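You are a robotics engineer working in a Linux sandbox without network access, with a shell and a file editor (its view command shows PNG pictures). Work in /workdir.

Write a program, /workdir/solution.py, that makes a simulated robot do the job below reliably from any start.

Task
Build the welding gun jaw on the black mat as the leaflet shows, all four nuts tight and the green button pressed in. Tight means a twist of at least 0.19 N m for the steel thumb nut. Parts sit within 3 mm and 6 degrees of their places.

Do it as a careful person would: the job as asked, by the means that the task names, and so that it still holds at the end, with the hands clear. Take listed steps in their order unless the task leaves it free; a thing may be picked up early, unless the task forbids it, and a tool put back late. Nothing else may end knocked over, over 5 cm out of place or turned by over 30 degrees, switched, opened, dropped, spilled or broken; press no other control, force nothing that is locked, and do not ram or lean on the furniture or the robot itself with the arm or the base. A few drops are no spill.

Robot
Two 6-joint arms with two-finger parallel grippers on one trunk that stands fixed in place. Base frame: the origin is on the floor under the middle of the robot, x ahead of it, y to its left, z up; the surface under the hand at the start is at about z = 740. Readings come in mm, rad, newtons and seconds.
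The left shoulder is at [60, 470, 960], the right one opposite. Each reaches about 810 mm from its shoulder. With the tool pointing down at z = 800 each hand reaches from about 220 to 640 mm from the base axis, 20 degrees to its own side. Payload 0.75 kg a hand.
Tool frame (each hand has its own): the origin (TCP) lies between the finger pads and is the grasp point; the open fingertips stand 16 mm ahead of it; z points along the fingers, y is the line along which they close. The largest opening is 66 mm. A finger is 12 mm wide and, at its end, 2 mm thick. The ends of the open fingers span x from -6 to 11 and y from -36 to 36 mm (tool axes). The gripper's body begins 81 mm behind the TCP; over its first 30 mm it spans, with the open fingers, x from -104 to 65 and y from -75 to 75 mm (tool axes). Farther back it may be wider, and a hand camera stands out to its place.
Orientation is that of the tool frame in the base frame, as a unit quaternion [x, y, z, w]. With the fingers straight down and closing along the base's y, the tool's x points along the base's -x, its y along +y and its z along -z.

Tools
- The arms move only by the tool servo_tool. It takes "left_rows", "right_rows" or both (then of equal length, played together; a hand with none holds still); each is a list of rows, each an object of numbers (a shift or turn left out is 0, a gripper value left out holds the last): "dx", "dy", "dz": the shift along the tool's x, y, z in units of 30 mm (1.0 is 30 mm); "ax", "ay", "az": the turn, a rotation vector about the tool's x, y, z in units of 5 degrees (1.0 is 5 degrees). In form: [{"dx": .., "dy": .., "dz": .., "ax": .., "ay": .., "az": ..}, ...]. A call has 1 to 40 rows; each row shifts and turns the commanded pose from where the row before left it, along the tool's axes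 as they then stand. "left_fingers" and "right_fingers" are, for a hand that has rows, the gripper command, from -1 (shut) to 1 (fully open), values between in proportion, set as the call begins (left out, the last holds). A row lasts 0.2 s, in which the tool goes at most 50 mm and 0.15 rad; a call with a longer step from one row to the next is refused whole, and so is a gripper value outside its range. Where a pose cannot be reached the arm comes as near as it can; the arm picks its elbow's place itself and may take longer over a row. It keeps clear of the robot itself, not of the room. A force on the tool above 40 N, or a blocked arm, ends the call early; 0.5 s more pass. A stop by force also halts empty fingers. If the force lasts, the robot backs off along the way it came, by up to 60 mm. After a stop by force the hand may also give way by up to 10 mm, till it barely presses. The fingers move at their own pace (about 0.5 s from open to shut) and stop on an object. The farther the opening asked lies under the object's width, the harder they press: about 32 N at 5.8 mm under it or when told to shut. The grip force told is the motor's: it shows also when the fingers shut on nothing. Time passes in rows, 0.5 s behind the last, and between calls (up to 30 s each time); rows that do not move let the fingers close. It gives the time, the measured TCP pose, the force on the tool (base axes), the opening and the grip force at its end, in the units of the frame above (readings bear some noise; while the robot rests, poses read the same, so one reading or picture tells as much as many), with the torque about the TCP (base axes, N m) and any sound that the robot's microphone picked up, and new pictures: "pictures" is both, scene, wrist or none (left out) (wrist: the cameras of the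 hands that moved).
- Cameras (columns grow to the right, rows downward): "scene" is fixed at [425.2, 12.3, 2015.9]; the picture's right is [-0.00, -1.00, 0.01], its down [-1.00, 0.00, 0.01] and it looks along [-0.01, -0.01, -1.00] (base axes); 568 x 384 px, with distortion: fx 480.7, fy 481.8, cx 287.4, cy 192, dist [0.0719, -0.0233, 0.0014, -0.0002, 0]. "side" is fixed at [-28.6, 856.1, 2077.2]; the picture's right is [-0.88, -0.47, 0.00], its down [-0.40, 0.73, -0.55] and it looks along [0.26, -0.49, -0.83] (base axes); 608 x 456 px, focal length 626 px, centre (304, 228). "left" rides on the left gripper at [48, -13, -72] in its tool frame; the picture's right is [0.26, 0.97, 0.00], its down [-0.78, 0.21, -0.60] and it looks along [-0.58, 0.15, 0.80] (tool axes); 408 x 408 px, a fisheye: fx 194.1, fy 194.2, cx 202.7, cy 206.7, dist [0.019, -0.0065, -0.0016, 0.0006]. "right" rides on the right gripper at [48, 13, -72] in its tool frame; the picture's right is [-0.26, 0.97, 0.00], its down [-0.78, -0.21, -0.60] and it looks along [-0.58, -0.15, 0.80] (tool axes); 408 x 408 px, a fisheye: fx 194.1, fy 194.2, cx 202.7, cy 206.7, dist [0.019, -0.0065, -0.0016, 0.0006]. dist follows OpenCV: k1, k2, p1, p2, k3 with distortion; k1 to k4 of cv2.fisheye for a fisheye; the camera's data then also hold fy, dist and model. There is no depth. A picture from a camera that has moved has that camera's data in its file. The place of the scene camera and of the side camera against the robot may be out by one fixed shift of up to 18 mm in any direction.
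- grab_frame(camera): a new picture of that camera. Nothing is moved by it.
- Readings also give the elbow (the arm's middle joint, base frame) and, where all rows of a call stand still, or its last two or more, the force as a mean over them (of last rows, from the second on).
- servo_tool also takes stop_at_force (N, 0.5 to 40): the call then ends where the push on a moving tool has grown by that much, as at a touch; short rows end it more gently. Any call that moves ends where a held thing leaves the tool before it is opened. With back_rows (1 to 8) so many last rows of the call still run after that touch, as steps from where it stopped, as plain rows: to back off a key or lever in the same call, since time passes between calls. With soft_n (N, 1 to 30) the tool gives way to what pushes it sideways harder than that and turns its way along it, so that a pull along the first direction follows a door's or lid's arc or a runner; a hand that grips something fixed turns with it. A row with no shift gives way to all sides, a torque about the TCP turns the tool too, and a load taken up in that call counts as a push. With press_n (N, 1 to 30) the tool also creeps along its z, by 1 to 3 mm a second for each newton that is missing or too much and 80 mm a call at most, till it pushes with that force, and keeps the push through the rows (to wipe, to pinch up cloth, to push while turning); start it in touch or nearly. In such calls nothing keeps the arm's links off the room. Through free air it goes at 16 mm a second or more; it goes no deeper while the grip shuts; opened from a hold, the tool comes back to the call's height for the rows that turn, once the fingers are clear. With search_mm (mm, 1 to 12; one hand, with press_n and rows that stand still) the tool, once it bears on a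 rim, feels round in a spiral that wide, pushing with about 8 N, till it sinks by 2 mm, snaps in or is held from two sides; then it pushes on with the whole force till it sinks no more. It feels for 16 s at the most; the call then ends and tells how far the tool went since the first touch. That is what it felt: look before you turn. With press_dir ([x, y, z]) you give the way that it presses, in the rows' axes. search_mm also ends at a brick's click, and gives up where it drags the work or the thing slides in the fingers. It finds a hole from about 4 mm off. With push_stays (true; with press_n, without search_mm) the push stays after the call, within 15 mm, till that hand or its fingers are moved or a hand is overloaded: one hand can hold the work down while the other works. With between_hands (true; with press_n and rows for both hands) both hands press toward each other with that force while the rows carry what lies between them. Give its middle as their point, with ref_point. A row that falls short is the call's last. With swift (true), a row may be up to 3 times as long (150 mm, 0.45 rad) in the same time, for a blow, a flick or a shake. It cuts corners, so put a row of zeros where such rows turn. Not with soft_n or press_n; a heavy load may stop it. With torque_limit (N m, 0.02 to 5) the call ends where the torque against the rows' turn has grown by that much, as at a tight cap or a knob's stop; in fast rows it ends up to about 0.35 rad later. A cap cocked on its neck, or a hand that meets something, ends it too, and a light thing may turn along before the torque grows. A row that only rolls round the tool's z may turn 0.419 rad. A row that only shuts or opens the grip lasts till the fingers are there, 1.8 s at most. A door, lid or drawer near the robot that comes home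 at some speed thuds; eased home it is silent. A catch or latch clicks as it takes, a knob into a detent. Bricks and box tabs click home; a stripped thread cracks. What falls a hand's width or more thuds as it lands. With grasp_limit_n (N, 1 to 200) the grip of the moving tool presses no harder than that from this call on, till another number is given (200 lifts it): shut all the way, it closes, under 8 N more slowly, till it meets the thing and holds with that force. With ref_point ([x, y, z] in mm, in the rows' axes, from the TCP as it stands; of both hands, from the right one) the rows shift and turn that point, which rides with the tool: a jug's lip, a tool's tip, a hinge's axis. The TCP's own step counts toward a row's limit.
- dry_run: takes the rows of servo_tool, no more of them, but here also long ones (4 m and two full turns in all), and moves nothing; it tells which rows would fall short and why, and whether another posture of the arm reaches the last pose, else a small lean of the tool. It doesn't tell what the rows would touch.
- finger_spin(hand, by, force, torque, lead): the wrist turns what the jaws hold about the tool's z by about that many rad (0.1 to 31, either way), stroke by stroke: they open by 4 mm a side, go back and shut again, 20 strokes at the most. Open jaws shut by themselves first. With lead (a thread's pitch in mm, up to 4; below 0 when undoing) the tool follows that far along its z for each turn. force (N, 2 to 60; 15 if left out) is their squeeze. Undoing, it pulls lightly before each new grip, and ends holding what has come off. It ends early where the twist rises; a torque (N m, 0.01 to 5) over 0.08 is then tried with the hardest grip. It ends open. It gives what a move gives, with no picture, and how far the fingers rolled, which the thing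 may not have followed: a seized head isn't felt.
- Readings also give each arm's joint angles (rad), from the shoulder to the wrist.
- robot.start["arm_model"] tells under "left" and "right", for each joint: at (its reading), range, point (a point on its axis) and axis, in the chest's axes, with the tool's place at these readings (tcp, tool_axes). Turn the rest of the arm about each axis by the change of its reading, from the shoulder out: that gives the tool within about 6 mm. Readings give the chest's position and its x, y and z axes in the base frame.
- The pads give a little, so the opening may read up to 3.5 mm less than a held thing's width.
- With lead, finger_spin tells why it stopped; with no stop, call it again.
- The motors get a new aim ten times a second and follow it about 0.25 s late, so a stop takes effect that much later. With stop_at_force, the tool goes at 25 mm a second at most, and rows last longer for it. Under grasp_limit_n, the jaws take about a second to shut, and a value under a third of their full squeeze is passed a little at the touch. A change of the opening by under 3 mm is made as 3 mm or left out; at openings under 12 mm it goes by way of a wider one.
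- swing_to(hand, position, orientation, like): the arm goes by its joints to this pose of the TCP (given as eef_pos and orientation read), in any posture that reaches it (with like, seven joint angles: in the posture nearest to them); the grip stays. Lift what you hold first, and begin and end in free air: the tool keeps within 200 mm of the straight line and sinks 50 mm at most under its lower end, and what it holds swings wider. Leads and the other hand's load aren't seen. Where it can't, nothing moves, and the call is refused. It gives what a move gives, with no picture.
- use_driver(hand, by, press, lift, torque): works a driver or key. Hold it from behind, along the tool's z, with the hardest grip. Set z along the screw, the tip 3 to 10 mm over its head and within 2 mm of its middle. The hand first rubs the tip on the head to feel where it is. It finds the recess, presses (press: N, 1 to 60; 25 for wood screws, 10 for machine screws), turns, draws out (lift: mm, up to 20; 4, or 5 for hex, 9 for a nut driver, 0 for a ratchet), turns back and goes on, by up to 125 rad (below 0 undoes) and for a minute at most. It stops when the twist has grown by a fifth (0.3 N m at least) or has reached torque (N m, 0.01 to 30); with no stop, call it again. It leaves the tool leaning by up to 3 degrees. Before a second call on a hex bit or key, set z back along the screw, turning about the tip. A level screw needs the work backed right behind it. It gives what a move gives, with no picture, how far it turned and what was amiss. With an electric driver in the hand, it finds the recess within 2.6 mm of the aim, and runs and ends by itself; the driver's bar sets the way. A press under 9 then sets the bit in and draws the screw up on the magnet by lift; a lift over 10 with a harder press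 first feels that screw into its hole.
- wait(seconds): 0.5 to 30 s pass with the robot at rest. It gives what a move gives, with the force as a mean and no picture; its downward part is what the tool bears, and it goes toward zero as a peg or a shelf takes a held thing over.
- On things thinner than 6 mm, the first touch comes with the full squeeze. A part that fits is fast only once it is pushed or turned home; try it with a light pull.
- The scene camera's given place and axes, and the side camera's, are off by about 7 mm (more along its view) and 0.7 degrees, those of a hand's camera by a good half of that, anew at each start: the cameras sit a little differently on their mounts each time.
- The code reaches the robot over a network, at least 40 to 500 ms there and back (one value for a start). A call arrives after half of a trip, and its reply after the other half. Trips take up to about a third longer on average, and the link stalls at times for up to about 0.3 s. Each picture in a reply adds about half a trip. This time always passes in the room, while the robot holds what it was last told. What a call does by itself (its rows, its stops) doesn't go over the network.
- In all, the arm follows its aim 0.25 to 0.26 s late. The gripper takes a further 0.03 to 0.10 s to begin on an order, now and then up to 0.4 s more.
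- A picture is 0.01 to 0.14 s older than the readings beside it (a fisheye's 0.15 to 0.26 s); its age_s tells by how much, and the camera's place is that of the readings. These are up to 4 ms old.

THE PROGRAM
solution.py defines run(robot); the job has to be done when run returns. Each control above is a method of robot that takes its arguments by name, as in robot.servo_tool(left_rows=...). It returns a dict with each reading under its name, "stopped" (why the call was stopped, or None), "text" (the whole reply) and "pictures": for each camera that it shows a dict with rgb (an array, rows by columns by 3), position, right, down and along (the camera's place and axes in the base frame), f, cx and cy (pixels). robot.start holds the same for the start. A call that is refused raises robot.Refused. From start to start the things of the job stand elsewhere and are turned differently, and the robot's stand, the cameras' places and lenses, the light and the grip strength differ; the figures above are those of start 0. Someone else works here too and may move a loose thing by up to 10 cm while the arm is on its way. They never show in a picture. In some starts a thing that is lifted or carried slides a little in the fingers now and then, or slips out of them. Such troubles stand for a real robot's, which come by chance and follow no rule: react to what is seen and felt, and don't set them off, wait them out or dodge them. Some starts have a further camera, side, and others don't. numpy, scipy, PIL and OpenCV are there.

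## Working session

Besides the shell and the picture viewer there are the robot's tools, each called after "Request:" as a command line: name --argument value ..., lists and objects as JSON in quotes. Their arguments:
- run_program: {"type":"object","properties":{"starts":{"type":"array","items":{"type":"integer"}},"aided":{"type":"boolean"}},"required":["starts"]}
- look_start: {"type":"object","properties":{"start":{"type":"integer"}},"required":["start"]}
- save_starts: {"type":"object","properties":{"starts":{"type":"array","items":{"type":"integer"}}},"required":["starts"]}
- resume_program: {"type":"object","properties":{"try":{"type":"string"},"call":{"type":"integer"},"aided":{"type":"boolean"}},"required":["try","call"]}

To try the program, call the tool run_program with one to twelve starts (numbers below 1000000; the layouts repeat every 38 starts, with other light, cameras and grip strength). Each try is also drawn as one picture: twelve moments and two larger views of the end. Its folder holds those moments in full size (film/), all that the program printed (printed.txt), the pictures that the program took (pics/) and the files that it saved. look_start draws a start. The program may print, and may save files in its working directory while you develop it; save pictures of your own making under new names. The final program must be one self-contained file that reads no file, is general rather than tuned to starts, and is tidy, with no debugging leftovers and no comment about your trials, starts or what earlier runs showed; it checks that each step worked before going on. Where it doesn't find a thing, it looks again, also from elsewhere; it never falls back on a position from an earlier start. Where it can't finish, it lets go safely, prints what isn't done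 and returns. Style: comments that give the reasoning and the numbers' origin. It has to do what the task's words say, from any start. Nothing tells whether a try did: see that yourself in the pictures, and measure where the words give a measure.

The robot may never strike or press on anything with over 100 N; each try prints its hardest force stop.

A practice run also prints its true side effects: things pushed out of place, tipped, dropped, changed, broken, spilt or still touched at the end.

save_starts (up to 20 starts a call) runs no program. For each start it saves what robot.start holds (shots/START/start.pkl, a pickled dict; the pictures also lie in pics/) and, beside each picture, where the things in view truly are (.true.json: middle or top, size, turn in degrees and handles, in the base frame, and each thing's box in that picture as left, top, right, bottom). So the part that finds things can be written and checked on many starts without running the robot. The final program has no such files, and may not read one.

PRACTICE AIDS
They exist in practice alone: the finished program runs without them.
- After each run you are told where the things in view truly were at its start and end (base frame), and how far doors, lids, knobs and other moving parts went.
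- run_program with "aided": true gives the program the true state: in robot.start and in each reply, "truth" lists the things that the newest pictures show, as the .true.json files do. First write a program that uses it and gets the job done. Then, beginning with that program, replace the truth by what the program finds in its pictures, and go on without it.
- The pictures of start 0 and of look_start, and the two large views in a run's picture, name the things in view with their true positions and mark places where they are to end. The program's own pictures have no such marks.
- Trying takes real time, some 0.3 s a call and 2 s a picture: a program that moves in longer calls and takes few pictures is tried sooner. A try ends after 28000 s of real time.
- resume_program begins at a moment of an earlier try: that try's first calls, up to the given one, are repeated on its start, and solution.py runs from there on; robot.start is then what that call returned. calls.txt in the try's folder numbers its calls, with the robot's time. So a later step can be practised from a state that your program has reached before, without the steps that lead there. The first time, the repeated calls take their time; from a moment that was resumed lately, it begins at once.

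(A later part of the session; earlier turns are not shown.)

```bash
cd /workdir && cat src/g_finder.py | sed -n 1,330p
```

```text
# ----------------------------------------------------------------------------------------------
# Finding things whose places are not known
# ----------------------------------------------------------------------------------------------
def wood_colour(views):
    """The bench is most of what a hand's camera sees below it, and the only large thing of its hue."""
    colours = np.vstack([log_colours(view.rgb[20:200:4, 60:350:4]).reshape(-1, 3) for view in views])
    return np.median(colours[(abs(colours[:, :2] - (0.26, -0.37)) < (0.18, 0.23)).all(1) & (colours[:, 2] > 4.2)], 0)


def tints(rgb, wood):
    """Colours as PAINTS has them; taking off the wood's removes the camera's cast and exposure."""
    return log_colours(rgb) - wood.astype(np.float32)


def likeness(tint, paint, shade=1.0):
    """0 to 1: how well colours suit a paint, from full light to this much of the way to shade."""
    lit, shaded, scatter = np.array(PAINTS[paint], np.float32)
    off, way = (tint - lit) / scatter, (shaded - lit) / scatter * np.float32(shade)
    off -= np.clip(off @ way / (way @ way), 0, 1)[..., None] * way
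    return 1 / (1 + (np.einsum("...i,...i", off, off) / 6) ** 2)


class Sheet:
    """A picture as it falls on the bench's plane, where every solid's image is convex."""
    CELL, HALF = 2.0, 165

    def __init__(self, view):
        self.view, self.eye = view, view.eye.copy()
        steps = np.arange(-self.HALF, self.HALF) * self.CELL
        points = np.stack(np.broadcast_arrays(self.eye[0] + steps[:, None], self.eye[1] + steps, TABLE), -1)
        pixels = view.pixels(points).astype(np.float32)
        self.rgb = cv2.remap(cv2.GaussianBlur(view.rgb, (3, 3), 0.6), pixels, None, cv2.INTER_LINEAR)
        free = view.sees(points[::3, ::3].reshape(-1, 3)).reshape(len(steps) // 3, -1).astype(np.uint8)
        free = cv2.erode(cv2.resize(free, self.rgb.shape[:2], interpolation=cv2.INTER_NEAREST), np.ones((13, 13)))
        # Slanting views are coarse and see less behind things.
        self.weight = (free * np.clip(1.15 - (np.hypot(steps[:, None], steps) / steps[-1]) ** 2 * 1.15, 0, 1)).astype(np.float32)
        self.odd = None

    def channel(self, name):
        if name == "edges":
            return edge_field(self.rgb.astype(np.float32) @ View.MIX.T, lambda slope: self.view.clarity(0.7 * slope))
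        return self.odd if name == "odd" else likeness(tints(self.rgb, self.view.arm.wood), name)

    def cells(self, points, parts=1):
        """Where points show, as (column, row), in these parts of a cell."""
        stretch = (self.eye[2] - TABLE) / np.maximum(self.eye[2] - points[:, 2:], 20)
        return np.rint(parts * ((points[:, 1::-1] - self.eye[1::-1]) * stretch / self.CELL + self.HALF)).astype(np.int32)

    def mark_odd(self, things, bench):
        """Marks the colours and edges that the known things don't account for."""
        size, near = self.weight.shape, np.ones((3, 3))
        faces, labels, lines = [None, ("wood", 1.0)], np.zeros(size, np.uint8), np.zeros((*size, 3), np.float32)
        cv2.fillConvexPoly(labels, self.cells(bench), 1)
        rim = cv2.polylines(np.zeros(size, np.uint8), [self.cells(bench)], True, 1, 7)
        things = [t for t in things if norm((t.middle - self.eye)[:2]) < self.HALF * self.CELL + t.shape.radius]
        pieces = [(apply(t.T, np.vstack([p.skin[:, :3], p.creases[:, :3]])), p, t.kind) for t in things for p in t.shape.pieces]
        blind = np.zeros(size, np.uint8)
        for points, piece, kind in sorted(pieces, key=lambda entry: entry[0][:, 2].max() + (entry[1].paint == "hole")):
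            outline = cv2.convexHull(self.cells(points))
            if piece.paint == "hole":
                cv2.fillConvexPoly(labels, cv2.convexHull(self.cells(points[points[:, 2] > points[:, 2].max() - 1.5])), 0)
            elif len(piece.limbs) or kind in (LEAFLET, CYLINDER):  # round metal has highlights and mirror images all over
                cv2.fillConvexPoly(labels if kind is TRAY else blind, outline, int(kind is not TRAY))
            else:
                top = cv2.convexHull(self.cells(points[points[:, 2] > points[:, 2].max() - 1.5]))
                for polygon, face in ((outline, (piece.paint, 1.3)), (top, (piece.paint, 0.45))):
                    faces += [face] * (face not in faces)
                    cv2.fillConvexPoly(labels, polygon, faces.index(face))
        for thing in things:
            known = self.view.lines_of(thing.shape, thing.T)
            ends = [self.cells(known["points"] + 4 * way * known["tangents"]) for way in (-1, 1)]
            across = unit(np.diff([self.cells(known["points"] + way * known["tangents"], 100) for way in (-1, 1)], axis=0)[0][:, ::-1] * (1, -1))
            for a, b, direction in zip(*ends, doubled(across)):
                cv2.line(lines, tuple(map(int, a)), tuple(map(int, b)), (*map(float, direction), 1), 3)
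        tint, field = tints(self.rgb, self.view.arm.wood), self.channel("edges")
        explained = cv2.dilate((labels == 0).astype(np.float32), near)
        for label, face in enumerate(faces[1:], 1):
            explained = np.maximum(explained, likeness(tint, *face) * cv2.dilate((labels == label).astype(np.uint8), near))
        # An edge is accounted for by a known line that runs nearby in the same direction.
        edges = np.maximum(norm(field) - 1.3 * np.maximum((field * lines[..., :2]).sum(-1), 0), 0)
        self.blind = cv2.dilate(blind, near)
        odd = np.maximum((1 - explained) * (1 - 0.5 * lines[..., 2]), cv2.dilate(edges, np.ones((2, 2))))
        self.odd = (odd * (1 - 0.7 * rim) * (1 - self.blind)).astype(np.float32)


class Relief:
    """What several pictures show at each place of the bench and each height above it."""
    CORNER, SIZE = np.array([150.0, -660]), (345, 700)  # all that the hands can reach

    def __init__(self, views):
        self.sheets = [Sheet(view) for view in views]
        self.layers = {}

    def gather(self, images, level):
        total = np.zeros(self.SIZE + images[0].shape[2:], np.float32)
        for sheet, image in zip(self.sheets, images):
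            shrink = 1 - level / (sheet.eye[2] - TABLE)
            row, column = (sheet.eye[:2] - self.CORNER) / Sheet.CELL - Sheet.HALF * shrink
            total += cv2.warpAffine(image, np.array([[shrink, 0, column], [0, shrink, row]]), self.SIZE[::-1])
        return total

    def layer(self, name, level, doubt=0.1):
        """A channel's mean over the pictures that see a place, with a prior of this weight for 'nothing there'."""
        if (name, level) not in self.layers:
            if name == "seen":
                self.layers[name, level] = self.gather([sheet.weight for sheet in self.sheets], level)
            else:
                images = [(sheet.channel(name).T * sheet.weight.T).T for sheet in self.sheets]
                self.layers[name, level] = (self.gather(images, level).T / (self.layer("seen", level).T + doubt)).T
        return self.layers[name, level]

    def places(self, cells):
        return self.CORNER + np.asarray(cells) * Sheet.CELL

    def cells(self, points):
        return np.rint((points[:, 1::-1] - self.CORNER[::-1]) / Sheet.CELL).astype(np.int32)

    def bench(self):
        """The corners of the bench top as far as it shows."""
        wood = cv2.morphologyEx((self.layer("wood", 0) > 0.45).astype(np.uint8), cv2.MORPH_OPEN, np.ones((7, 7)))
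        corners = self.places(cv2.convexHull(np.argwhere(wood).astype(np.int32))[:, 0])
        return np.c_[corners, np.full(len(corners), TABLE)]

    def draw(self, layer, anchors, paint, known, random, count=30000):
        """Poses (x, y, yaw) that lay one of anchors on a place of their paint that no known thing takes."""
        free = np.zeros(self.SIZE, np.uint8)
        cv2.fillConvexPoly(free, self.cells(self.bench()), 1)
        for thing in known:
            for piece in thing.shape.pieces[:1] if thing.kind in (TRAY, LEAFLET) else thing.shape.pieces:
                if thing.kind in (TRAY, LEAFLET) or piece.paint == paint != "black":
                    cv2.fillConvexPoly(free, cv2.convexHull(self.cells(apply(thing.T, piece.skin[:, :3]))), 0)
        cells = np.argwhere(free & (cv2.blur(layer, (3, 3)) > 0.45))
        if not len(cells):
            return np.zeros((0, 3))
        yaws = random.uniform(-np.pi, np.pi, count)
        arms = np.exp(1j * yaws) * (random.choice(anchors, count)[:, :2] @ (1, 1j))
        return np.c_[self.places(random.choice(cells, count)) - np.c_[arms.real, arms.imag], yaws]

    def search(self, kind, R, level, random, known, beside=None):
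        """Likely poses (score, T) of a large thing that rests with rotation R on this level, off the known things."""
        T = shifted(pose(R=R), -Z * ((kind.shape.cloud @ R[2]).min() - level))
        skin, paints = apply(T, kind.shape.skin[:, :3]), kind.shape.paint
        eye = apply(inverse(T), Z * 1e4)
        up = (kind.shape.skin[:, 3:] @ R[2] > 0.45) & (skin[:, 2] < level + 43) & ~kind.shape.hides(kind.shape.skin[:, :3], eye)
        lines = kind.shape.lines(eye)
        lines = some(lines, lines["facing"] & ~kind.shape.hides(lines["points"], eye) & (abs(lines["tangents"] @ R[2]) < 0.5))
        points, across = apply(T, lines["points"]), unit(np.cross(lines["tangents"] @ R.T, Z))
        lines = some(dict(points=points, across=across, outward=unit(lines["outward"] @ R.T * (1, 1, 0))), points[:, 2] < level + 43)
        # Probes: (layer, points, directions of edges or None, weight). The layers are made at one height each.
        height = lambda points: int(4 * round(np.median(points[:, 2]) / 4))
        pick = random.permutation(len(lines["points"]))[:70]
        probes = [("edges", lines["points"][pick], lines["across"][pick], 1.2)]
        for paint in set(paints[up]):
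            probes.append((paint, random.permutation(skin[up & (paints == paint)])[:30], None, (paints[up] == paint).mean() ** 0.5))
        main, anchors = max(probes[1:], key=lambda probe: probe[3])[:2]
        ring = lines["points"][pick] + 7 * lines["outward"][pick]
        ring = ring[~kind.shape.hides(apply(inverse(T), ring * (1, 1, 0)), eye, 3)]
        probes.append((beside, ring, None, 0.7) if beside else (main, ring, None, -0.7))
        layers = [self.layer(name, height(points)) for name, points, _, _ in probes]

        def score(poses, blur):
            total, (c, s) = 0, np.array([np.cos(poses[:, 2:]), np.sin(poses[:, 2:])], np.float32)
            for layer, (_, points, across, weight) in zip(layers, probes):
                x, y = points[:, :2].T.astype(np.float32) / Sheet.CELL
                origin = ((poses[:, :2] - self.CORNER) / Sheet.CELL).astype(np.float32)
                values = cv2.remap(cv2.GaussianBlur(layer, (0, 0), blur), origin[:, 1:] + s * x + c * y, origin[:, :1] + c * x - s * y, cv2.INTER_LINEAR)
                if across is not None:  # the sheets' columns run along y, their rows along x
                    values = blur * (values * doubled(np.stack([s * across[:, 0] + c * across[:, 1], c * across[:, 0] - s * across[:, 1]], -1))).sum(-1)
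                total = total + weight * values.mean(1)
            return total / sum(max(probe[3], 0) for probe in probes)

        poses = self.draw(self.layer(main, height(anchors)), anchors, main, known, random)
        if not len(poses):
            return []
        for blur, keep, jitter in ((2.5, 400, 7), (2, 300, 4), (1.5, 200, 2.5), (1, 100, 1.2), (1, 60, 0)):
            scores = score(poses, blur)
            order = np.argsort(-scores)
            # One survivor for each neighbourhood of poses, so that the second best place stays in the race.
            _, first = np.unique(np.floor(poses[order] / (12, 12, 0.25)), axis=0, return_index=True)
            best = order[np.sort(first)[:keep]]
            noise = random.normal(size=(25, len(best), 3)) * jitter * (1, 1, 1.5 / kind.shape.radius)
            noise[0] = 0
            found, poses = poses[best], (poses[best] + noise).reshape(-1, 3)
        distinct = []
        for merit, (x, y, yaw) in zip(scores[best], found):
            U = flat_pose(x, y, TABLE, yaw) @ T
            if all(norm(gap(U, other) * [1, 1, 1, 50, 50, 50]) > 20 for _, other in distinct):
                distinct.append((merit, U))
        return distinct[:6]


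class Glance:
    """The part of a picture round one place, for trying out what small thing might be there."""
    HALF = 52

    def __init__(self, sheet, place):
        view = self.view = sheet.view
        self.scale = min(1.0, 1.1 * norm(place - view.eye) / view.focal[0])  # close pictures are scaled down to about 1 px a mm
        self.centre = view.pixels(place)
        steps = np.arange(-self.HALF, self.HALF + 1) / self.scale
        pixels = (self.centre + np.stack(np.meshgrid(steps, steps), -1)).astype(np.float32)
        rgb = cv2.remap(view.rgb, pixels, None, cv2.INTER_LINEAR)
        self.tint = tints(rgb, view.arm.wood)
        self.edges = cv2.GaussianBlur(edge_field(rgb.astype(np.float32) @ View.MIX.T, view.clarity), (3, 3), 0.5)
        cells = ((view.on_level(pixels, TABLE) - sheet.eye)[..., 1::-1] / Sheet.CELL + Sheet.HALF).astype(np.float32)
        self.odd = cv2.remap(cv2.dilate(sheet.odd, np.ones((2, 2))), cells, None, cv2.INTER_LINEAR)
        self.free = cv2.remap(sheet.weight, cells, None, cv2.INTER_NEAREST) > 0
        self.edges *= (self.free * (0.35 + 0.65 * cv2.dilate(self.odd, np.ones((5, 5)))))[..., None]
        self.paints = {}

    def spot(self, points):
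        return (self.view.pixels(points) - self.centre) * self.scale + self.HALF

    def paint(self, name):
        if name not in self.paints:
            # Bare metal mirrors its surroundings, so a wall that doesn't stand out says little against it.
            doubt = 0.15 if name == "steel" else 0.4
            fits = likeness(self.tint, name)
            self.paints[name] = ((fits * self.odd * (1 + doubt) - doubt - 0.5 * (1 - fits) * self.odd) * self.free).astype(np.float32)
        return self.paints[name]

    def merits(self, kind, T, shifts, others=()):
        """The evidence, in px of clear edge, for a thing of this kind at T shifted by each of shifts."""
        shape, view, eye = kind.shape, self.view, apply(inverse(T), self.view.eye)
        lines = view.lines_of(shape, T)
        skin, slant = apply(T, shape.skin[:, :3]), (shape.skin[:, 3:] * unit(eye - shape.skin[:, :3])).sum(1)
        points = np.vstack([lines["points"], skin])
        shown = np.r_[np.ones(len(lines["points"]), bool), slant > 0.25] & ~shape.hides(apply(inverse(T), points), eye)
        if others:
            shown[shown] = view.sees(points[shown], others)
        lines, facing = some(lines, shown[:len(lines["points"])]), shown[len(lines["points"]):]
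        per_mm = self.scale * view.focal[0] / norm(eye - shape.middle)
        _, normals, _ = view.across(lines["points"], lines["tangents"])
        lengths = 2.5 * per_mm * norm(np.cross(lines["tangents"], unit(lines["points"] - view.eye)))
        middle = apply(T, shape.middle)
        moves = (self.spot(middle + shifts) - self.spot(middle))[:, None]
        total = (((View.sample(self.edges, self.spot(lines["points"]) + moves) * doubled(normals)).sum(-1) - 0.14) * lengths).sum(1)
        if facing.any():
            area = cv2.contourArea(cv2.convexHull(self.spot(skin).astype(np.float32))) * facing.sum() / (slant > 0.25).sum()
            total += 0.13 * area * View.sample(self.paint(shape.paint[0]), self.spot(skin[facing]) + moves) @ (slant[facing] / slant[facing].sum())
        return total


class Finder(Scene):
    LOOSE = spread((3, 3, 2.5), (2.5, 2.5, 2))

    def __init__(self):
        super().__init__()
        self.bench = None  # the corners of the bench top
        self.unknown = []  # places where something shows that is none of the known things
        self.vacant = []  # places where a close look has found no part
        self.phantoms = []  # (kind, place) of likenesses on which the fingers have shut without meeting anything
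        self.ghosts = []  # what is yet to be built, and the way there

    def settle(self, views):
        """Steadies the views that show known things, the most telling ones first."""
        sure = [thing for thing in self.things if thing.sure]
        amount = lambda view: sum(len(lines["points"]) for *_, lines in self.sightings(view, [t for t in sure if t not in view.used], 330))
        for count, view in sorted(((amount(view), view) for view in views), key=lambda pair: -pair[0]):
            if count > 30:
                self.steady(view)

    def start_over(self):
        """Fits all pictures anew to all that has been found, since early fits to few lines can have gone astray."""
        self.P[:] = 0
        for member in self.members:
            self.P[member.slot, member.slot] = member.prior
        for arm in {view.arm for view in self.views}:
            present = arm.q
            arm.tool.errors.values[:] = 0
            arm.tool.absorb(-arm.tool.rest)
            for view in self.views:
                if view.arm is arm:
                    arm.tool.moved_to(view.q)
                    view.frame.reset(np.eye(4), np.zeros((6, 6)), arm.camera)
                    view.frame.hang_on(None)
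                    view.used = set()
            arm.tool.moved_to(present)
        self.settle(self.views)

    def facing(self, thing, views, most=6):
        """The views that show most of a thing."""
        seen = [(sum(1 / norm(lines["points"] - view.eye) ** 2), view) for v in views for view, _, lines in self.sightings(v, [thing])]
        return [view for _, view in sorted(seen, key=lambda pair: -pair[0])[:most]]

    def find_base(self, views):
        """The first things to be found, in pictures whose poses are still several degrees off."""
        rough, tried = RESTING + spread((10, 10, 0.5), (0, 0, 3)), []
        for _, T in Relief(views).search(BASE, np.eye(3), 2, self.random, [], "black")[:4]:
            plate = self.put(BASE, T, rough)
            shares = [(self.fit([view], [plate]).share(), view) for view in self.facing(plate, views, 4)]
            self.forget(plate)
            if shares:
                tried.append((np.mean([share for share, _ in shares]), T, max(shares, key=lambda pair: pair[0])[1]))
        share, T, view = max(tried, key=lambda entry: entry[0], default=(0, None, None))
        if share > 0.55:
            plate = self.put(BASE, T, rough)
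            plate.prior = RESTING + spread((3.5, 3.5, 0.5), (0, 0, 2))
            self.steady(view)
            self.settle(self.facing(plate, [other for other in views if other.arm is view.arm], 4))
        return share > 0.55

    def overlap(self, kind, T, leave_out=()):
        """The share of a thing that would lie inside known things."""
        skin = kind.shape.skin[::1 + len(kind.shape.skin) // 300]
        points = apply(T, skin[:, :3] - 1.5 * skin[:, 3:])
        inside = np.zeros(len(points), bool)
        for thing in self.things:
            if thing not in leave_out and norm(thing.middle - apply(T, kind.shape.middle)) < thing.shape.radius + kind.shape.radius:
                inside |= thing.shape.sunk(apply(inverse(thing.T), points), 1)
        return inside.mean()

    def find_leaflet(self, relief):
        """The leaflet stands about a hand's width behind the mat, where the wood ends along a line of its width."""
        seen = relief.layer("seen", 0)
        wood = 2 * relief.layer("wood", 0) - seen / (seen + 0.1)  # 1 on wood, -1 off it, 0 where no picture shows
        probes = np.add.outer(np.arange(-245, 246, 10), 1j * np.array([-12, -4, 4, 12])).ravel()
        signs = np.where((abs(probes.real) < 210) & (probes.imag > 0), -1, 1)
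        behind = apply(self.one(BASE).T, (105, 225, 0))[:2]
        best = np.r_[behind, heading(self.one(BASE).T)][None]
        for width in (1, 0.2, 0.05):
            poses = best[np.arange(9000) % len(best)] + self.random.uniform(-width, width, (9000, 3)) * (70, 190, 0.4)
            cells = ((poses[:, :2] - relief.CORNER) @ (1, 1j) + np.exp(1j * poses[:, 2]) * probes[:, None]).T / Sheet.CELL
            scores = cv2.remap(wood, cells.imag.astype(np.float32), cells.real.astype(np.float32), cv2.INTER_LINEAR) @ signs
            best = poses[np.argsort(0.03 * norm(poses[:, :2] - behind) - scores)[:10]]
        self.put(LEAFLET, flat_pose(*best[0, :2], TABLE, best[0, 2]), RESTING).sure = False

    def find_large(self, kind, relief, views):
```

```bash
cd /workdir && sed -n 330,560p src/g_finder.py
```

```text
    def find_large(self, kind, relief, views):
        """Looks for one more thing of a large kind."""
        guesses = [(merit, T) for R in kind.rests for level in ((0, 12) if kind is STRIP else (0,))
                   for merit, T in relief.search(kind, R, level, self.random, self.things, "wood" if kind is MAT else None)]
        if kind is RACK:  # its strips hide most of it, but tell where it may be
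            guesses += [(0.5, flat_pose(*apply(strip.T, (0, y, 0))[:2], TABLE, heading(strip.T)))
                        for strip in self.all(STRIP) for y in (-29, 29) if strip.middle[2] > TABLE + 12]
        vacant = lambda T: kind is MAT or self.overlap(kind, T) < 0.12 and all(
            norm((twin.middle - apply(T, kind.shape.middle))[:2]) > 20 for twin in self.all(kind))
        guesses = sorted((guess for guess in guesses if vacant(guess[1])), key=lambda guess: -guess[0])
        level = RESTING + spread((3.5, 3.5, 0), (0, 0, 2))
        tried = []
        for merit, T in guesses[:6]:
            if merit > max(0.05, 0.7 * guesses[0][0]):
                # First as lying level; only if that fits badly as leaning on something.
                for handicap, covariance in ((0, level), (0.06, self.LOOSE), (0.08, 9 * self.LOOSE))[:3 if kind in MOVABLE else 1]:
                    thing = self.put(kind, T, about_middle(kind, T, covariance))
                    match = self.fit(self.facing(thing, views, 4), [thing])
                    self.forget(thing)
                    found = nudged(T, match.steps.reshape(-1, 6).mean(0)) if match and handicap else T
                    if match and vacant(found):
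                        tried.append((match.share() + 0.6 * merit - handicap, match.share(), found, self.LOOSE if handicap else level))
                    if not match or match.share() > 0.75:
                        break
        _, share, T, covariance = max(tried, key=lambda entry: entry[0], default=(0, 0, None, None))
        if share < (0.3 if kind is RACK else 0.5):  # the rack is only kept clear of
            return None
        thing = self.put(kind, T, about_middle(kind, T, covariance))
        match = self.fit(self.facing(thing, views, 6), [thing])
        match.keep()
        thing.sure = kind is not RACK
        return thing

    def find_furniture(self):
        """Finds the large things in the first round of pictures, each find steadying the pictures for the next."""
        if not self.find_base(self.views):
            return False
        for kinds in ((MAT,), (TRAY, STRAIGHT, HOOKED), (TOP, STRIP, STRIP, CYLINDER), (TRAY, STRAIGHT, HOOKED, TOP, STRIP, CYLINDER, RACK)):
            if RACK in kinds:
                self.start_over()
            else:
                self.settle([view for view in self.views if TOP in kinds or view.arm.side == "left"])
            steadied = {view.arm for view in self.views if view.used}
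            views = [view for view in self.views if view.arm in steadied]
            relief = Relief(views)
            for kind in kinds:
                if self.lacking([kind]):
                    self.find_large(kind, relief, views)
        if self.lacking([MAT]):  # it lies under the plate, also where it doesn't show well
            self.put(MAT, self.one(BASE).T @ pose((124.5, 49.5, -2.2)), RESTING).sure = False
        self.find_leaflet(relief)
        self.bench = relief.bench()
        return True

    def supports(self, place, radius=9):
        """The heights above the bench of what a small thing at this place could stand on, or in."""
        around = np.vstack([place * (1, 1, 0), place * (1, 1, 0) + radius * circle(Z, 6)])
        heights = np.arange(62, -1, -0.5)
        column = (around[:, None] + (TABLE + heights[:, None]) * Z).reshape(-1, 3)
        solid = np.zeros(len(column), bool)
        levels = set()
        for thing in self.things:
            if thing.kind not in (LEAFLET, *SMALL) and norm((thing.middle - place)[:2]) < thing.shape.radius + radius:
                solid |= thing.shape.depth(apply(inverse(thing.T), column)) < 0
                for x, y, z0, z1, _ in thing.shape.bores:
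                    if norm((apply(thing.T, (x, y, z1)) - place)[:2]) < radius:
                        levels |= {thing.T[2, 3] - TABLE + z for z in (z0, z0 + 5)}
        solid[len(heights) - 1::len(heights)] = True
        levels |= set(heights[solid.reshape(len(around), -1).argmax(1)])
        levels = sorted(levels)
        return [level for k, level in enumerate(levels) if k == 0 or level - levels[k - 1] > 1.4]

    def oddities(self, relief, things):
        """Places (x, y, z) where all pictures show something that is not known, the clearest first."""
        for sheet in relief.sheets:
            sheet.mark_odd(things, self.bench)
        levels, layers = (8, 16, 26, 36, 46, 56), []
        ground = Ground([thing for thing in things if thing.kind not in (*SMALL, LEAFLET)])
        places = relief.places(np.argwhere(np.ones(relief.SIZE)))
        floor = ground.under(places, 12).reshape(relief.SIZE) - TABLE
        for level in levels:
            seen = relief.gather([sheet.weight * (1 - sheet.blind) for sheet in relief.sheets], level)
            odd = relief.gather([sheet.weight * (1 - sheet.blind) * cv2.GaussianBlur(sheet.odd, (0, 0), 2) for sheet in relief.sheets], level)
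            layers.append(odd / (seen + 0.35) * (level < floor + 20) * (floor < 70))  # nothing floats; the platform is higher
        best, level = np.max(layers, 0), np.argmax(layers, 0)
        inner = cv2.fillConvexPoly(np.zeros(relief.SIZE, np.uint8), relief.cells(self.bench), 1)
        best *= cv2.erode(inner, np.ones((5, 5)))
        cells = np.argwhere((best >= cv2.dilate(best, np.ones((13, 13)))) & (best > 0.22))
        cells = cells[np.argsort(-best[tuple(cells.T)])[:40]]
        return [(best[tuple(cell)], np.r_[relief.places(cell), TABLE + levels[level[tuple(cell)]]]) for cell in cells]

    def guesses(self, glances, place, kinds, leaning):
        """(merit, kind, T) for each way in which a thing of these kinds could be at a place, best first.

        Those of the kinds in leaning may also lean on an edge or in a hole.
        """
        levels, edge_near, found = self.supports(place), len(self.supports(place) + self.supports(place, 20)) > 2, []
        for kind in kinds:
            steps = np.arange(-6, 7) * 1.5 if kind is not WHITE_WASHER else np.arange(-14, 15) * 2.0
            grid = np.array(list(itertools.product(steps, steps, np.array(levels) - levels[0])))
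            if sum(np.maximum(glance.paint(kind.shape.paint[0])[36:-36, 36:-36], 0).sum() for glance in glances) < 6 * len(glances):
                continue
            leans = (32, 60, 120, 148)[:4 - 2 * kind.two_faced] if kind in leaning and edge_near else ()
            for R in kind.rests + [rot(Y * lean * DEG) for lean in leans]:
                yaws = [0] if abs(R[2, 2]) > 0.99 else np.arange(0, 180 if kind.two_faced else 360, 30) * DEG
                best = []
                for yaw in yaws:
                    T = kind.resting(rot(Z * yaw) @ R, *place[:2], TABLE + levels[0])
                    merits = sum(glance.merits(kind, T, grid) for glance in glances)
                    best.append((merits.max(), kind, shifted(T, grid[merits.argmax()])))
                found.append(max(best, key=lambda guess: guess[0]))
        return sorted(found, key=lambda guess: -guess[0])

    def identify(self, sheets, place, kinds, leaning=(NUT,)):
        """What is at a place: (merit per picture, share of its lines seen, kind, T) for the likeliest answers."""
        others = [(t.shape, t.T) for t in self.things if t.kind is not MAT]
        top = max((TABLE + level + 4 for level in self.supports(place) if level < 30), default=0)
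        around = np.r_[place[:2], max(place[2], top)] + 8 * np.vstack([circle(Z, 4), Z])
        sheets = [(sheet.view.sees(around, others).mean() ** 2 / norm(place - sheet.eye), sheet) for sheet in sheets]
        sheets = [sheet for worth, sheet in sorted(sheets, key=lambda pair: -pair[0])[:4] if worth > 1 / 450]
        if not sheets:
            return []
        glances, answers = [Glance(sheet, place) for sheet in sheets], []
        guesses = [guess for guess in self.guesses(glances, place, kinds, leaning) if self.overlap(*guess[1:]) < 0.35]
        guesses = [guess for k, guess in enumerate(guesses) if sum(other[1] is guess[1] for other in guesses[:k]) < 4]
        for merit, kind, T in guesses[:6]:
            if merit > 0.5 * max(guesses[0][0], 0):
                upright = abs(T[2, 2]) > 0.99
                thing = self.put(kind, T, about_middle(kind, T, spread((1.2, 1.2, 1.5), (2, 2, 0) if upright else 9)))
                match = self.fit([sheet.view for sheet in sheets], [thing], least=3)
                self.forget(thing)
                if match:
                    T = nudged(T, match.steps.reshape(-1, 6).mean(0))
                    merit = sum(glance.merits(kind, T, np.zeros((1, 3)), others)[0] for glance in glances)
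                    answers.append((merit / len(glances), match.share(), kind, T))
        return sorted(answers, key=lambda answer: -answer[0])

    def confirm(self, thing):
        """Decides afresh, from the present close pictures, whether a small part is at its place and how it lies.

        If another kind of part is there instead, that one is added.
        """
        others = [other for other in self.things if other is not thing]
        sheets = [Sheet(view) for view in self.views]
        for sheet in sheets:
            sheet.mark_odd(others, self.bench)
        self.things.remove(thing)
        answers = self.identify(sheets, thing.middle, SMALL, SMALL)
        # From this near, a true part shows about 0.8 of its lines, and a chance likeness under 0.5.
        # A hole in bare metal looks like a pin's head, and one part too many has to be very plain.
        least = lambda kind: 40 if not self.lacking([kind]) else 25 if kind in (PIN, NUT) else 12
        expected = lambda merit, kind: kind is thing.kind and not thing.doubtful and merit > 25
        answers = sorted(((merit * share, kind, T) for merit, share, kind, T in answers if merit > least(kind) and self.has_room(kind, T)
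                          and share > (0.4 if expected(merit, kind) else 0.5 if merit > 45 else 0.6)), key=lambda answer: -answer[0])
        self.things.append(thing)
        if not answers:
            return False
        _, kind, T = next((answer for answer in answers if answer[1] is thing.kind and answer[0] > 0.65 * answers[0][0]), answers[0])
        found = thing if kind is thing.kind else self.put(kind, T, RESTING)
        # The bench's height is known better than a picture tells that of a part on it.
        above = apply(T, kind.shape.cloud)[:, 2].min() - TABLE
        on_bench = abs(above) < 2.5 and self.supports(apply(T, kind.shape.middle)) == [0]
        T = shifted(T, -above * on_bench * Z)
        found.reset(T, about_middle(kind, T, spread((1, 1, 0.3 if on_bench else 1), (1, 1, 0) if abs(T[2, 2]) > 0.99 else 4)))
        if found is not thing:
            self.things.remove(thing)
        if match := self.fit(self.views, [found], least=3):
            match.keep()
        if found is not thing:
            self.things.append(thing)
        found.doubtful = False
        return found is thing

    def turn_about(self, thing):
        """Settles on which side and which way round a thing with a square body lies; only its ends tell."""
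        def share(T):
            thing.local = T
            match = self.fit(self.views, [thing], least=3)
            return match.share() if match else 0

        centre = pose(thing.kind.centre)
        thing.local = max([thing.local @ centre @ pose(R=R @ rot(Z * turn)) @ inverse(centre) for R in thing.kind.rests for turn in (0, np.pi)], key=share)

    def has_room(self, kind, T):
        """Whether a small part could be at T among the known things."""
        middle, top = apply(T, kind.shape.middle), apply(T, kind.shape.cloud)[:, 2].max()
        mouths = [apply(thing.T, (x, y, z1)) for thing in self.all(*LARGE, TRAY) for x, y, _, z1, _ in thing.shape.bores]
        if any(norm((mouth - middle)[:2]) < 5 and top < mouth[2] + 2.5 for mouth in mouths):  # that is the dark hole itself
            return False
        if any(other is kind and norm(place - middle) < 8 for other, place in self.phantoms):
            return False
        return self.overlap(kind, T) < 0.3 and all(norm(thing.middle - middle) > 11 for thing in self.all(*SMALL) if not thing.built)

    def lacking(self, kinds):
        return [kind for kind in kinds for _ in range(kind.count - len(self.all(kind)))]

    def find_small(self, relief):
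        """Adds the small parts that are lacking and show in a relief."""
        odd = self.oddities(relief, self.things)
        lacking = set(self.lacking(SMALL))
        tries = [(place, lacking) for _, place in odd]
        # Washers hardly stand out of the tray, but its stands are made for them.
        tries += [(apply(tray.T, (x, y, 29)), lacking & {WHITE_WASHER, BROWN_WASHER}) for tray in self.all(TRAY) for x, y, _ in TRAY_STANDS]
        answers = [(*answer, k) for k, (place, kinds) in enumerate(tries) for answer in self.identify(relief.sheets, place, kinds)]
        explained = set()
        for merit, share, kind, T, k in sorted(answers, key=lambda answer: -answer[0]):
            doubtful = merit < 25 or share < 0.65
            ruled_out = doubtful and any(norm(place - apply(T, kind.shape.middle)) < 14 for place in self.vacant)
            if merit > 4 and share > 0.3 and self.lacking([kind]) and k not in explained and not ruled_out and self.has_room(kind, T):
                thing = self.put(kind, T, about_middle(kind, T, spread(1, (1.5, 1.5, 0) if abs(T[2, 2]) > 0.99 else 5)))
                thing.sure, thing.doubtful = False, doubtful
                explained.add(k)
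        self.unknown = self.unexplained([place for _, place in odd] + self.unknown)

    def unexplained(self, places):
        """Those of places that no small part, close look or earlier one of them accounts for."""
        accounted = [(thing.middle, thing.shape.radius + 4) for thing in self.all(*SMALL) if not thing.doubtful] + [(place, 14) for place in self.vacant]
        left = []
        for place in places:
            if all(norm((place - other)[:2]) > radius for other, radius in accounted):
                left.append(place)
                accounted.append((place, 14))
        return left


def about_middle(kind, T, covariance):
    """The covariance of a pose whose turns are about the thing's middle, not its origin."""
    M = carry(-T[:3, :3] @ kind.shape.middle)
    return M @ covariance @ M.T
```

```bash
cd /workdir && head -1 runs/056_start84/log.txt | cut -c1-1500; echo; head -1 runs/056_start102/log.txt | cut -c1-1500; ls runs/056_start84 | head -20; ls runs/056_start84/pics | head -5; sed -n 1,175p src/i_hands.py
```

```text
[28 94s] [('plate', [454, 58, 774]), ('mat', [453, -6, 741]), ('tray', [451, 311, 753]), ('arm', [288, -6, 749]), ('arm', [252, 349, 749]), ('plate', [510, -336, 759]), ('strip', [262, -242, 755]), ('strip', [320, -252, 755]), ('cylinder', [384, -338, 754]), ('rack', [290, -247, 746]), ('leaflet', [678, 38, 869]), ('washer', [525, 387, 768]), ('washer', [526, 312, 769]), ('nut', [427, 492, 748]), ('button', [280, 166, 748]), ('washer', [527, 237, 768]), ('sleeve', [342, 138, 754]), ('spacer', [317, 172, 749]), ('nut', [241, 84, 748]), ('nut', [567, 442, 748]), ('nut', [551, 186, 748]), ('bush', [597, 297, 755]), ('washer', [472, 237, 768]), ('pin', [642, 419, 751])] LACK ['white sleeve']

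[28 86s] [('plate', [448, 102, 774]), ('mat', [455, 39, 741]), ('tray', [449, 356, 753]), ('arm', [323, 19, 749]), ('arm', [275, 354, 749]), ('plate', [489, -302, 759]), ('strip', [241, -263, 755]), ('strip', [299, -259, 755]), ('cylinder', [377, -252, 754]), ('rack', [269, -261, 746]), ('leaflet', [709, -11, 869]), ('washer', [524, 356, 768]), ('washer', [525, 431, 768]), ('nut', [243, 140, 748]), ('spacer', [379, 264, 767]), ('bush', [427, 237, 755]), ('nut', [301, 385, 755]), ('nut', [285, 0, 748]), ('washer', [524, 281, 767]), ('sleeve', [323, 344, 754]), ('nut', [257, 276, 752]), ('button', [586, 448, 748]), ('pin', [577, 118, 751])] LACK ['white sleeve', 'brown washer']
calls.txt
cf_30.pkl
cf_32.pkl
cf_36.pkl
cf_40.pkl
cf_44.pkl
cf_46.pkl
cf_50.pkl
cf_54.pkl
cf_56.pkl
cf_95.pkl
cf_97.pkl
ck_203_849.1.pkl
ck_217_888.6.pkl
ck_231_926.5.pkl
ck_328_1327.5.pkl
film
film.png
log.txt
moves.pkl
000_left.json
000_left.png
000_right.json
000_right.png
000_scene.json


# ----------------------------------------------------------------------------------------------
# Looking, travelling, picking up and putting down
# ----------------------------------------------------------------------------------------------
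def leaning(lean, towards, looks):
    """The tool pointing down with its camera looking along azimuth looks, then leaned towards an azimuth."""
    return rot(np.array([np.sin(towards), -np.cos(towards), 0]) * lean) @ rot(Z * looks) @ DOWN


def azimuth(v):
    return np.arctan2(v[1], v[0])


class Hands:
    def __init__(self, robot):
        self.scene = Finder()
        self.arms = [Arm(robot, self.scene, side) for side in ("left", "right")]
        self.busy = None  # the arm that is over the bench; the other one is parked
        self.lost = []  # (kind, last place) of the parts that have gone astray
        self.misses = {}  # how many searches in a row have failed, by kind
        self.upset = False  # a step has been broken off, and the hand is wherever that happened

    def ground(self, arm):
        return Ground([thing for thing in self.scene.things if thing is not arm.held])

    def home(self, arm):
        return pose((330, 640 * arm.sign, 1000), DOWN)

    def park(self):
        if self.busy:
            arm = self.busy
            arm.follow(self.ground(arm).route(arm, self.home(arm)), opening=OPEN)
            arm.swing(arm.q)
            self.busy = None

    def travel(self, arm, T, ground=None, **options):
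        """Goes to T, or as near above it as is safe."""
        if self.busy is not arm:
            self.park()
        self.busy, ground = arm, ground or self.ground(arm)
        T = arm.within_reach(shifted(T, Z * max(ground.rise(arm, T), 0)))
        return arm.follow(ground.route(arm, T), 32 if arm.held else 45, **options)

    def look(self, arm, unsure=None):
        """Learns from the picture of the arm's last move, or from a new one."""
        if arm.side not in (arm.reply.get("pictures") or {}):
            arm.follow([], picture=True)
        view = self.scene.take(arm, arm.reply["pictures"].pop(arm.side))
        view.steadied = self.scene.steady(view, (arm.held, unsure))
        if thing := arm.held:  # it may have slid along the pads, or swung between them
            pads = pose((PAD_X, 0, TIP_Z - 5))
            swung = [pads @ pose(R=rot(Y * swing * DEG)) @ inverse(pads) @ thing.local
                     for swing in ((0,) if thing.kind in SMALL else (0, 20, -20, 40, -40, 60, -60))]
            pivots = [carry((T - pads)[:3, 3]) for T in swung]
            self.track(thing, [view], others=[(T, M @ spread((4, 0.3, 4), (0.5, 10, 0.5)) @ M.T) for T, M in zip(swung, pivots)])
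        return view

    def glance(self, arm, unsure=None):
        view = self.look(arm, unsure)
        self.scene.drop_views()
        return view

    def track(self, thing, views, least=0.45, others=()):
        """Fits one thing to pictures, and gives the share of its lines found, or 0 if that isn't above least.

        Unless it plainly is where it should be, it is tried with more doubt, and then in others (pose, doubt).
        """
        believed, best = thing.local, (least,)
        doubt = about_middle(thing.kind, believed, thing.wobble(2.5, 4))
        for k, (T, extra) in enumerate([(believed, 0 * doubt), (believed, doubt), *others]):
            thing.local = T
            thing.loosen(extra)
            match = self.scene.fit(views, [thing], least=3)
            thing.loosen(-extra)
            worth = match.share() - 0.15 * (k > 1) if match else 0  # a wide search also finds chance likenesses
            if worth > best[0]:
                best = (worth, T, extra, match)
                if worth > 0.7:
                    break
        thing.local = believed
        if len(best) == 1:
            return 0
        _, thing.local, extra, match = best
        thing.loosen(extra)
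        match.keep()
        return match.share()

    def viewpoint(self, arm, place, turn, back=45, height=60):
        """A pose from which the camera sees a place at a slant between the open fingers, turned so far from the arm's line.

        Close to the robot's platform there is no room to stand back, and the hand goes farther round.
        """
        towards = azimuth(arm.radial(place))
        lean = np.arcsin(np.clip((norm((place - arm.tool.shoulder)[:2]) - back - 550) / HAND, 0, 0.55))
        for looks in towards + turn + np.copysign(35 * DEG, turn) * np.arange(4):
            position = place + height * Z - back * rot(Z * looks)[:, 0]
            if position[0] > 235:
                break
        return pose(position, leaning(lean, towards, looks))

    def round_about(self, place):
        """Five (arm, pose) stations that cover 15 cm round a place."""
        arm = self.nearest_arm(place)
        places = [place + rot(Z * azimuth(arm.radial(place))) @ (x, y, 0) for x, y in ((-70, -65), (-70, 65), (0, 0), (50, 65), (50, -65))]
        return [(arm, self.viewpoint(arm, place, turn * DEG, 30, 125)) for place, turn in zip(places, (25, -25, 0, -35, 35))]

    def visit(self, stations):
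        """Takes views from some (arm, pose) stations."""
        ground = Ground(self.scene.things)
        self.scene.drop_views()
        for arm, T in stations:
            self.travel(arm, T, ground, picture=True, opening=OPEN)
            self.look(arm)
        return self.scene.views

    def nearest_arm(self, place):
        """The busy arm if it reaches well enough."""
        return min(self.arms, key=lambda arm: max(norm((place - arm.tool.shoulder)[:2]), 640) + 10 * (arm is not self.busy) + 0.01 * norm(place - arm.tool.shoulder))

    def look_round(self, thing):
        """Takes views of a thing from two sides."""
        arm, thing.sure = self.nearest_arm(thing.middle), False
        turns = (35 * DEG, -35 * DEG)[::1 if arm.q[5] < 0 else -1]
        return self.visit([(arm, self.viewpoint(arm, thing.middle, turn, 45, 60 if thing.kind in SMALL else 100)) for turn in turns])

    def examine(self, thing):
        """Makes sure of what a loose thing is and how it lies, and tells whether it is there; if not, it is forgotten."""
        views = self.look_round(thing)
        if thing.kind in SMALL:
            found = self.scene.confirm(thing) or not thing.doubtful and self.track(thing, views, 0.72)
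        else:
            if thing.kind is CYLINDER:
                self.scene.turn_about(thing)
            found = self.track(thing, views, 0.55)
        self.scene.drop_views()
        thing.sure = True
        if not found and thing.doubtful:
            self.scene.vacant.append(thing.middle)
            self.scene.forget(thing)
        elif not found:
            self.lose(thing)
        return found

    def stations(self, arm, again=False):
        """Rows of views that cover the bench: some looking ahead, and one back towards the robot.

        A second round stands between the places of the first and also looks farther out.
        """
        ys = np.array((620, 480, 340, 200, 60) if arm.sign > 0 else (-400, -240, -80)) - 70 * again
        rows = ((410, 0, 28), (520, 22, 28), (600, 35, 20), (350, 0, None)) if again else ((370, 0, 28), (540, 22, 28), (330, 0, None))
        for row, (x, lean, turn) in enumerate(rows):
            for i, y in enumerate(ys[::(-1) ** row]):
                towards = azimuth(arm.radial(np.array([x, y, 0])))
                looks = (-1) ** (i + again) * turn * DEG if turn else towards - arm.sign * (150 - 45 * (i % 2)) * DEG
                yield arm.within_reach(pose((x, y, 885), leaning(lean * DEG, towards, looks)))

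    def search(self, kind, near=None):
        """Looks for one more thing of a kind: round where it last was, closely at what is unexplained, and all over the bench."""
        scene, misses = self.scene, self.misses.get(kind, 0)
        real = lambda: sum(not thing.doubtful for thing in scene.all(kind))
        known = real()
        if misses or near is not None:
            scene.vacant = []
        rounds = [[] if near is None else self.round_about(near)]
        rounds += [[(arm, shifted(T, (-20 * misses, 25 * misses, 0))) for arm in self.arms for T in self.stations(arm, again)] for again in (True, False)]
        for k, stations in enumerate(rounds * (misses < 3)):
            if stations:
                relief = Relief(self.visit(stations))
                scene.find_small(relief) if kind in SMALL else scene.find_large(kind, relief, scene.views)
                scene.drop_views()
            if k == 1:  # a small part hardly stands out of the bright arms
                scene.unknown[6:6] = [apply(thing.T, (x, 0, 30)) for thing in scene.all(STRAIGHT, HOOKED) if not thing.built
                                      for x in ((0, 30, 60, 90, 120) if thing.kind is STRAIGHT else (-60, -30, 0, 25))]
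            for _ in range((8, 20, 8)[k] * (kind in SMALL)):
```

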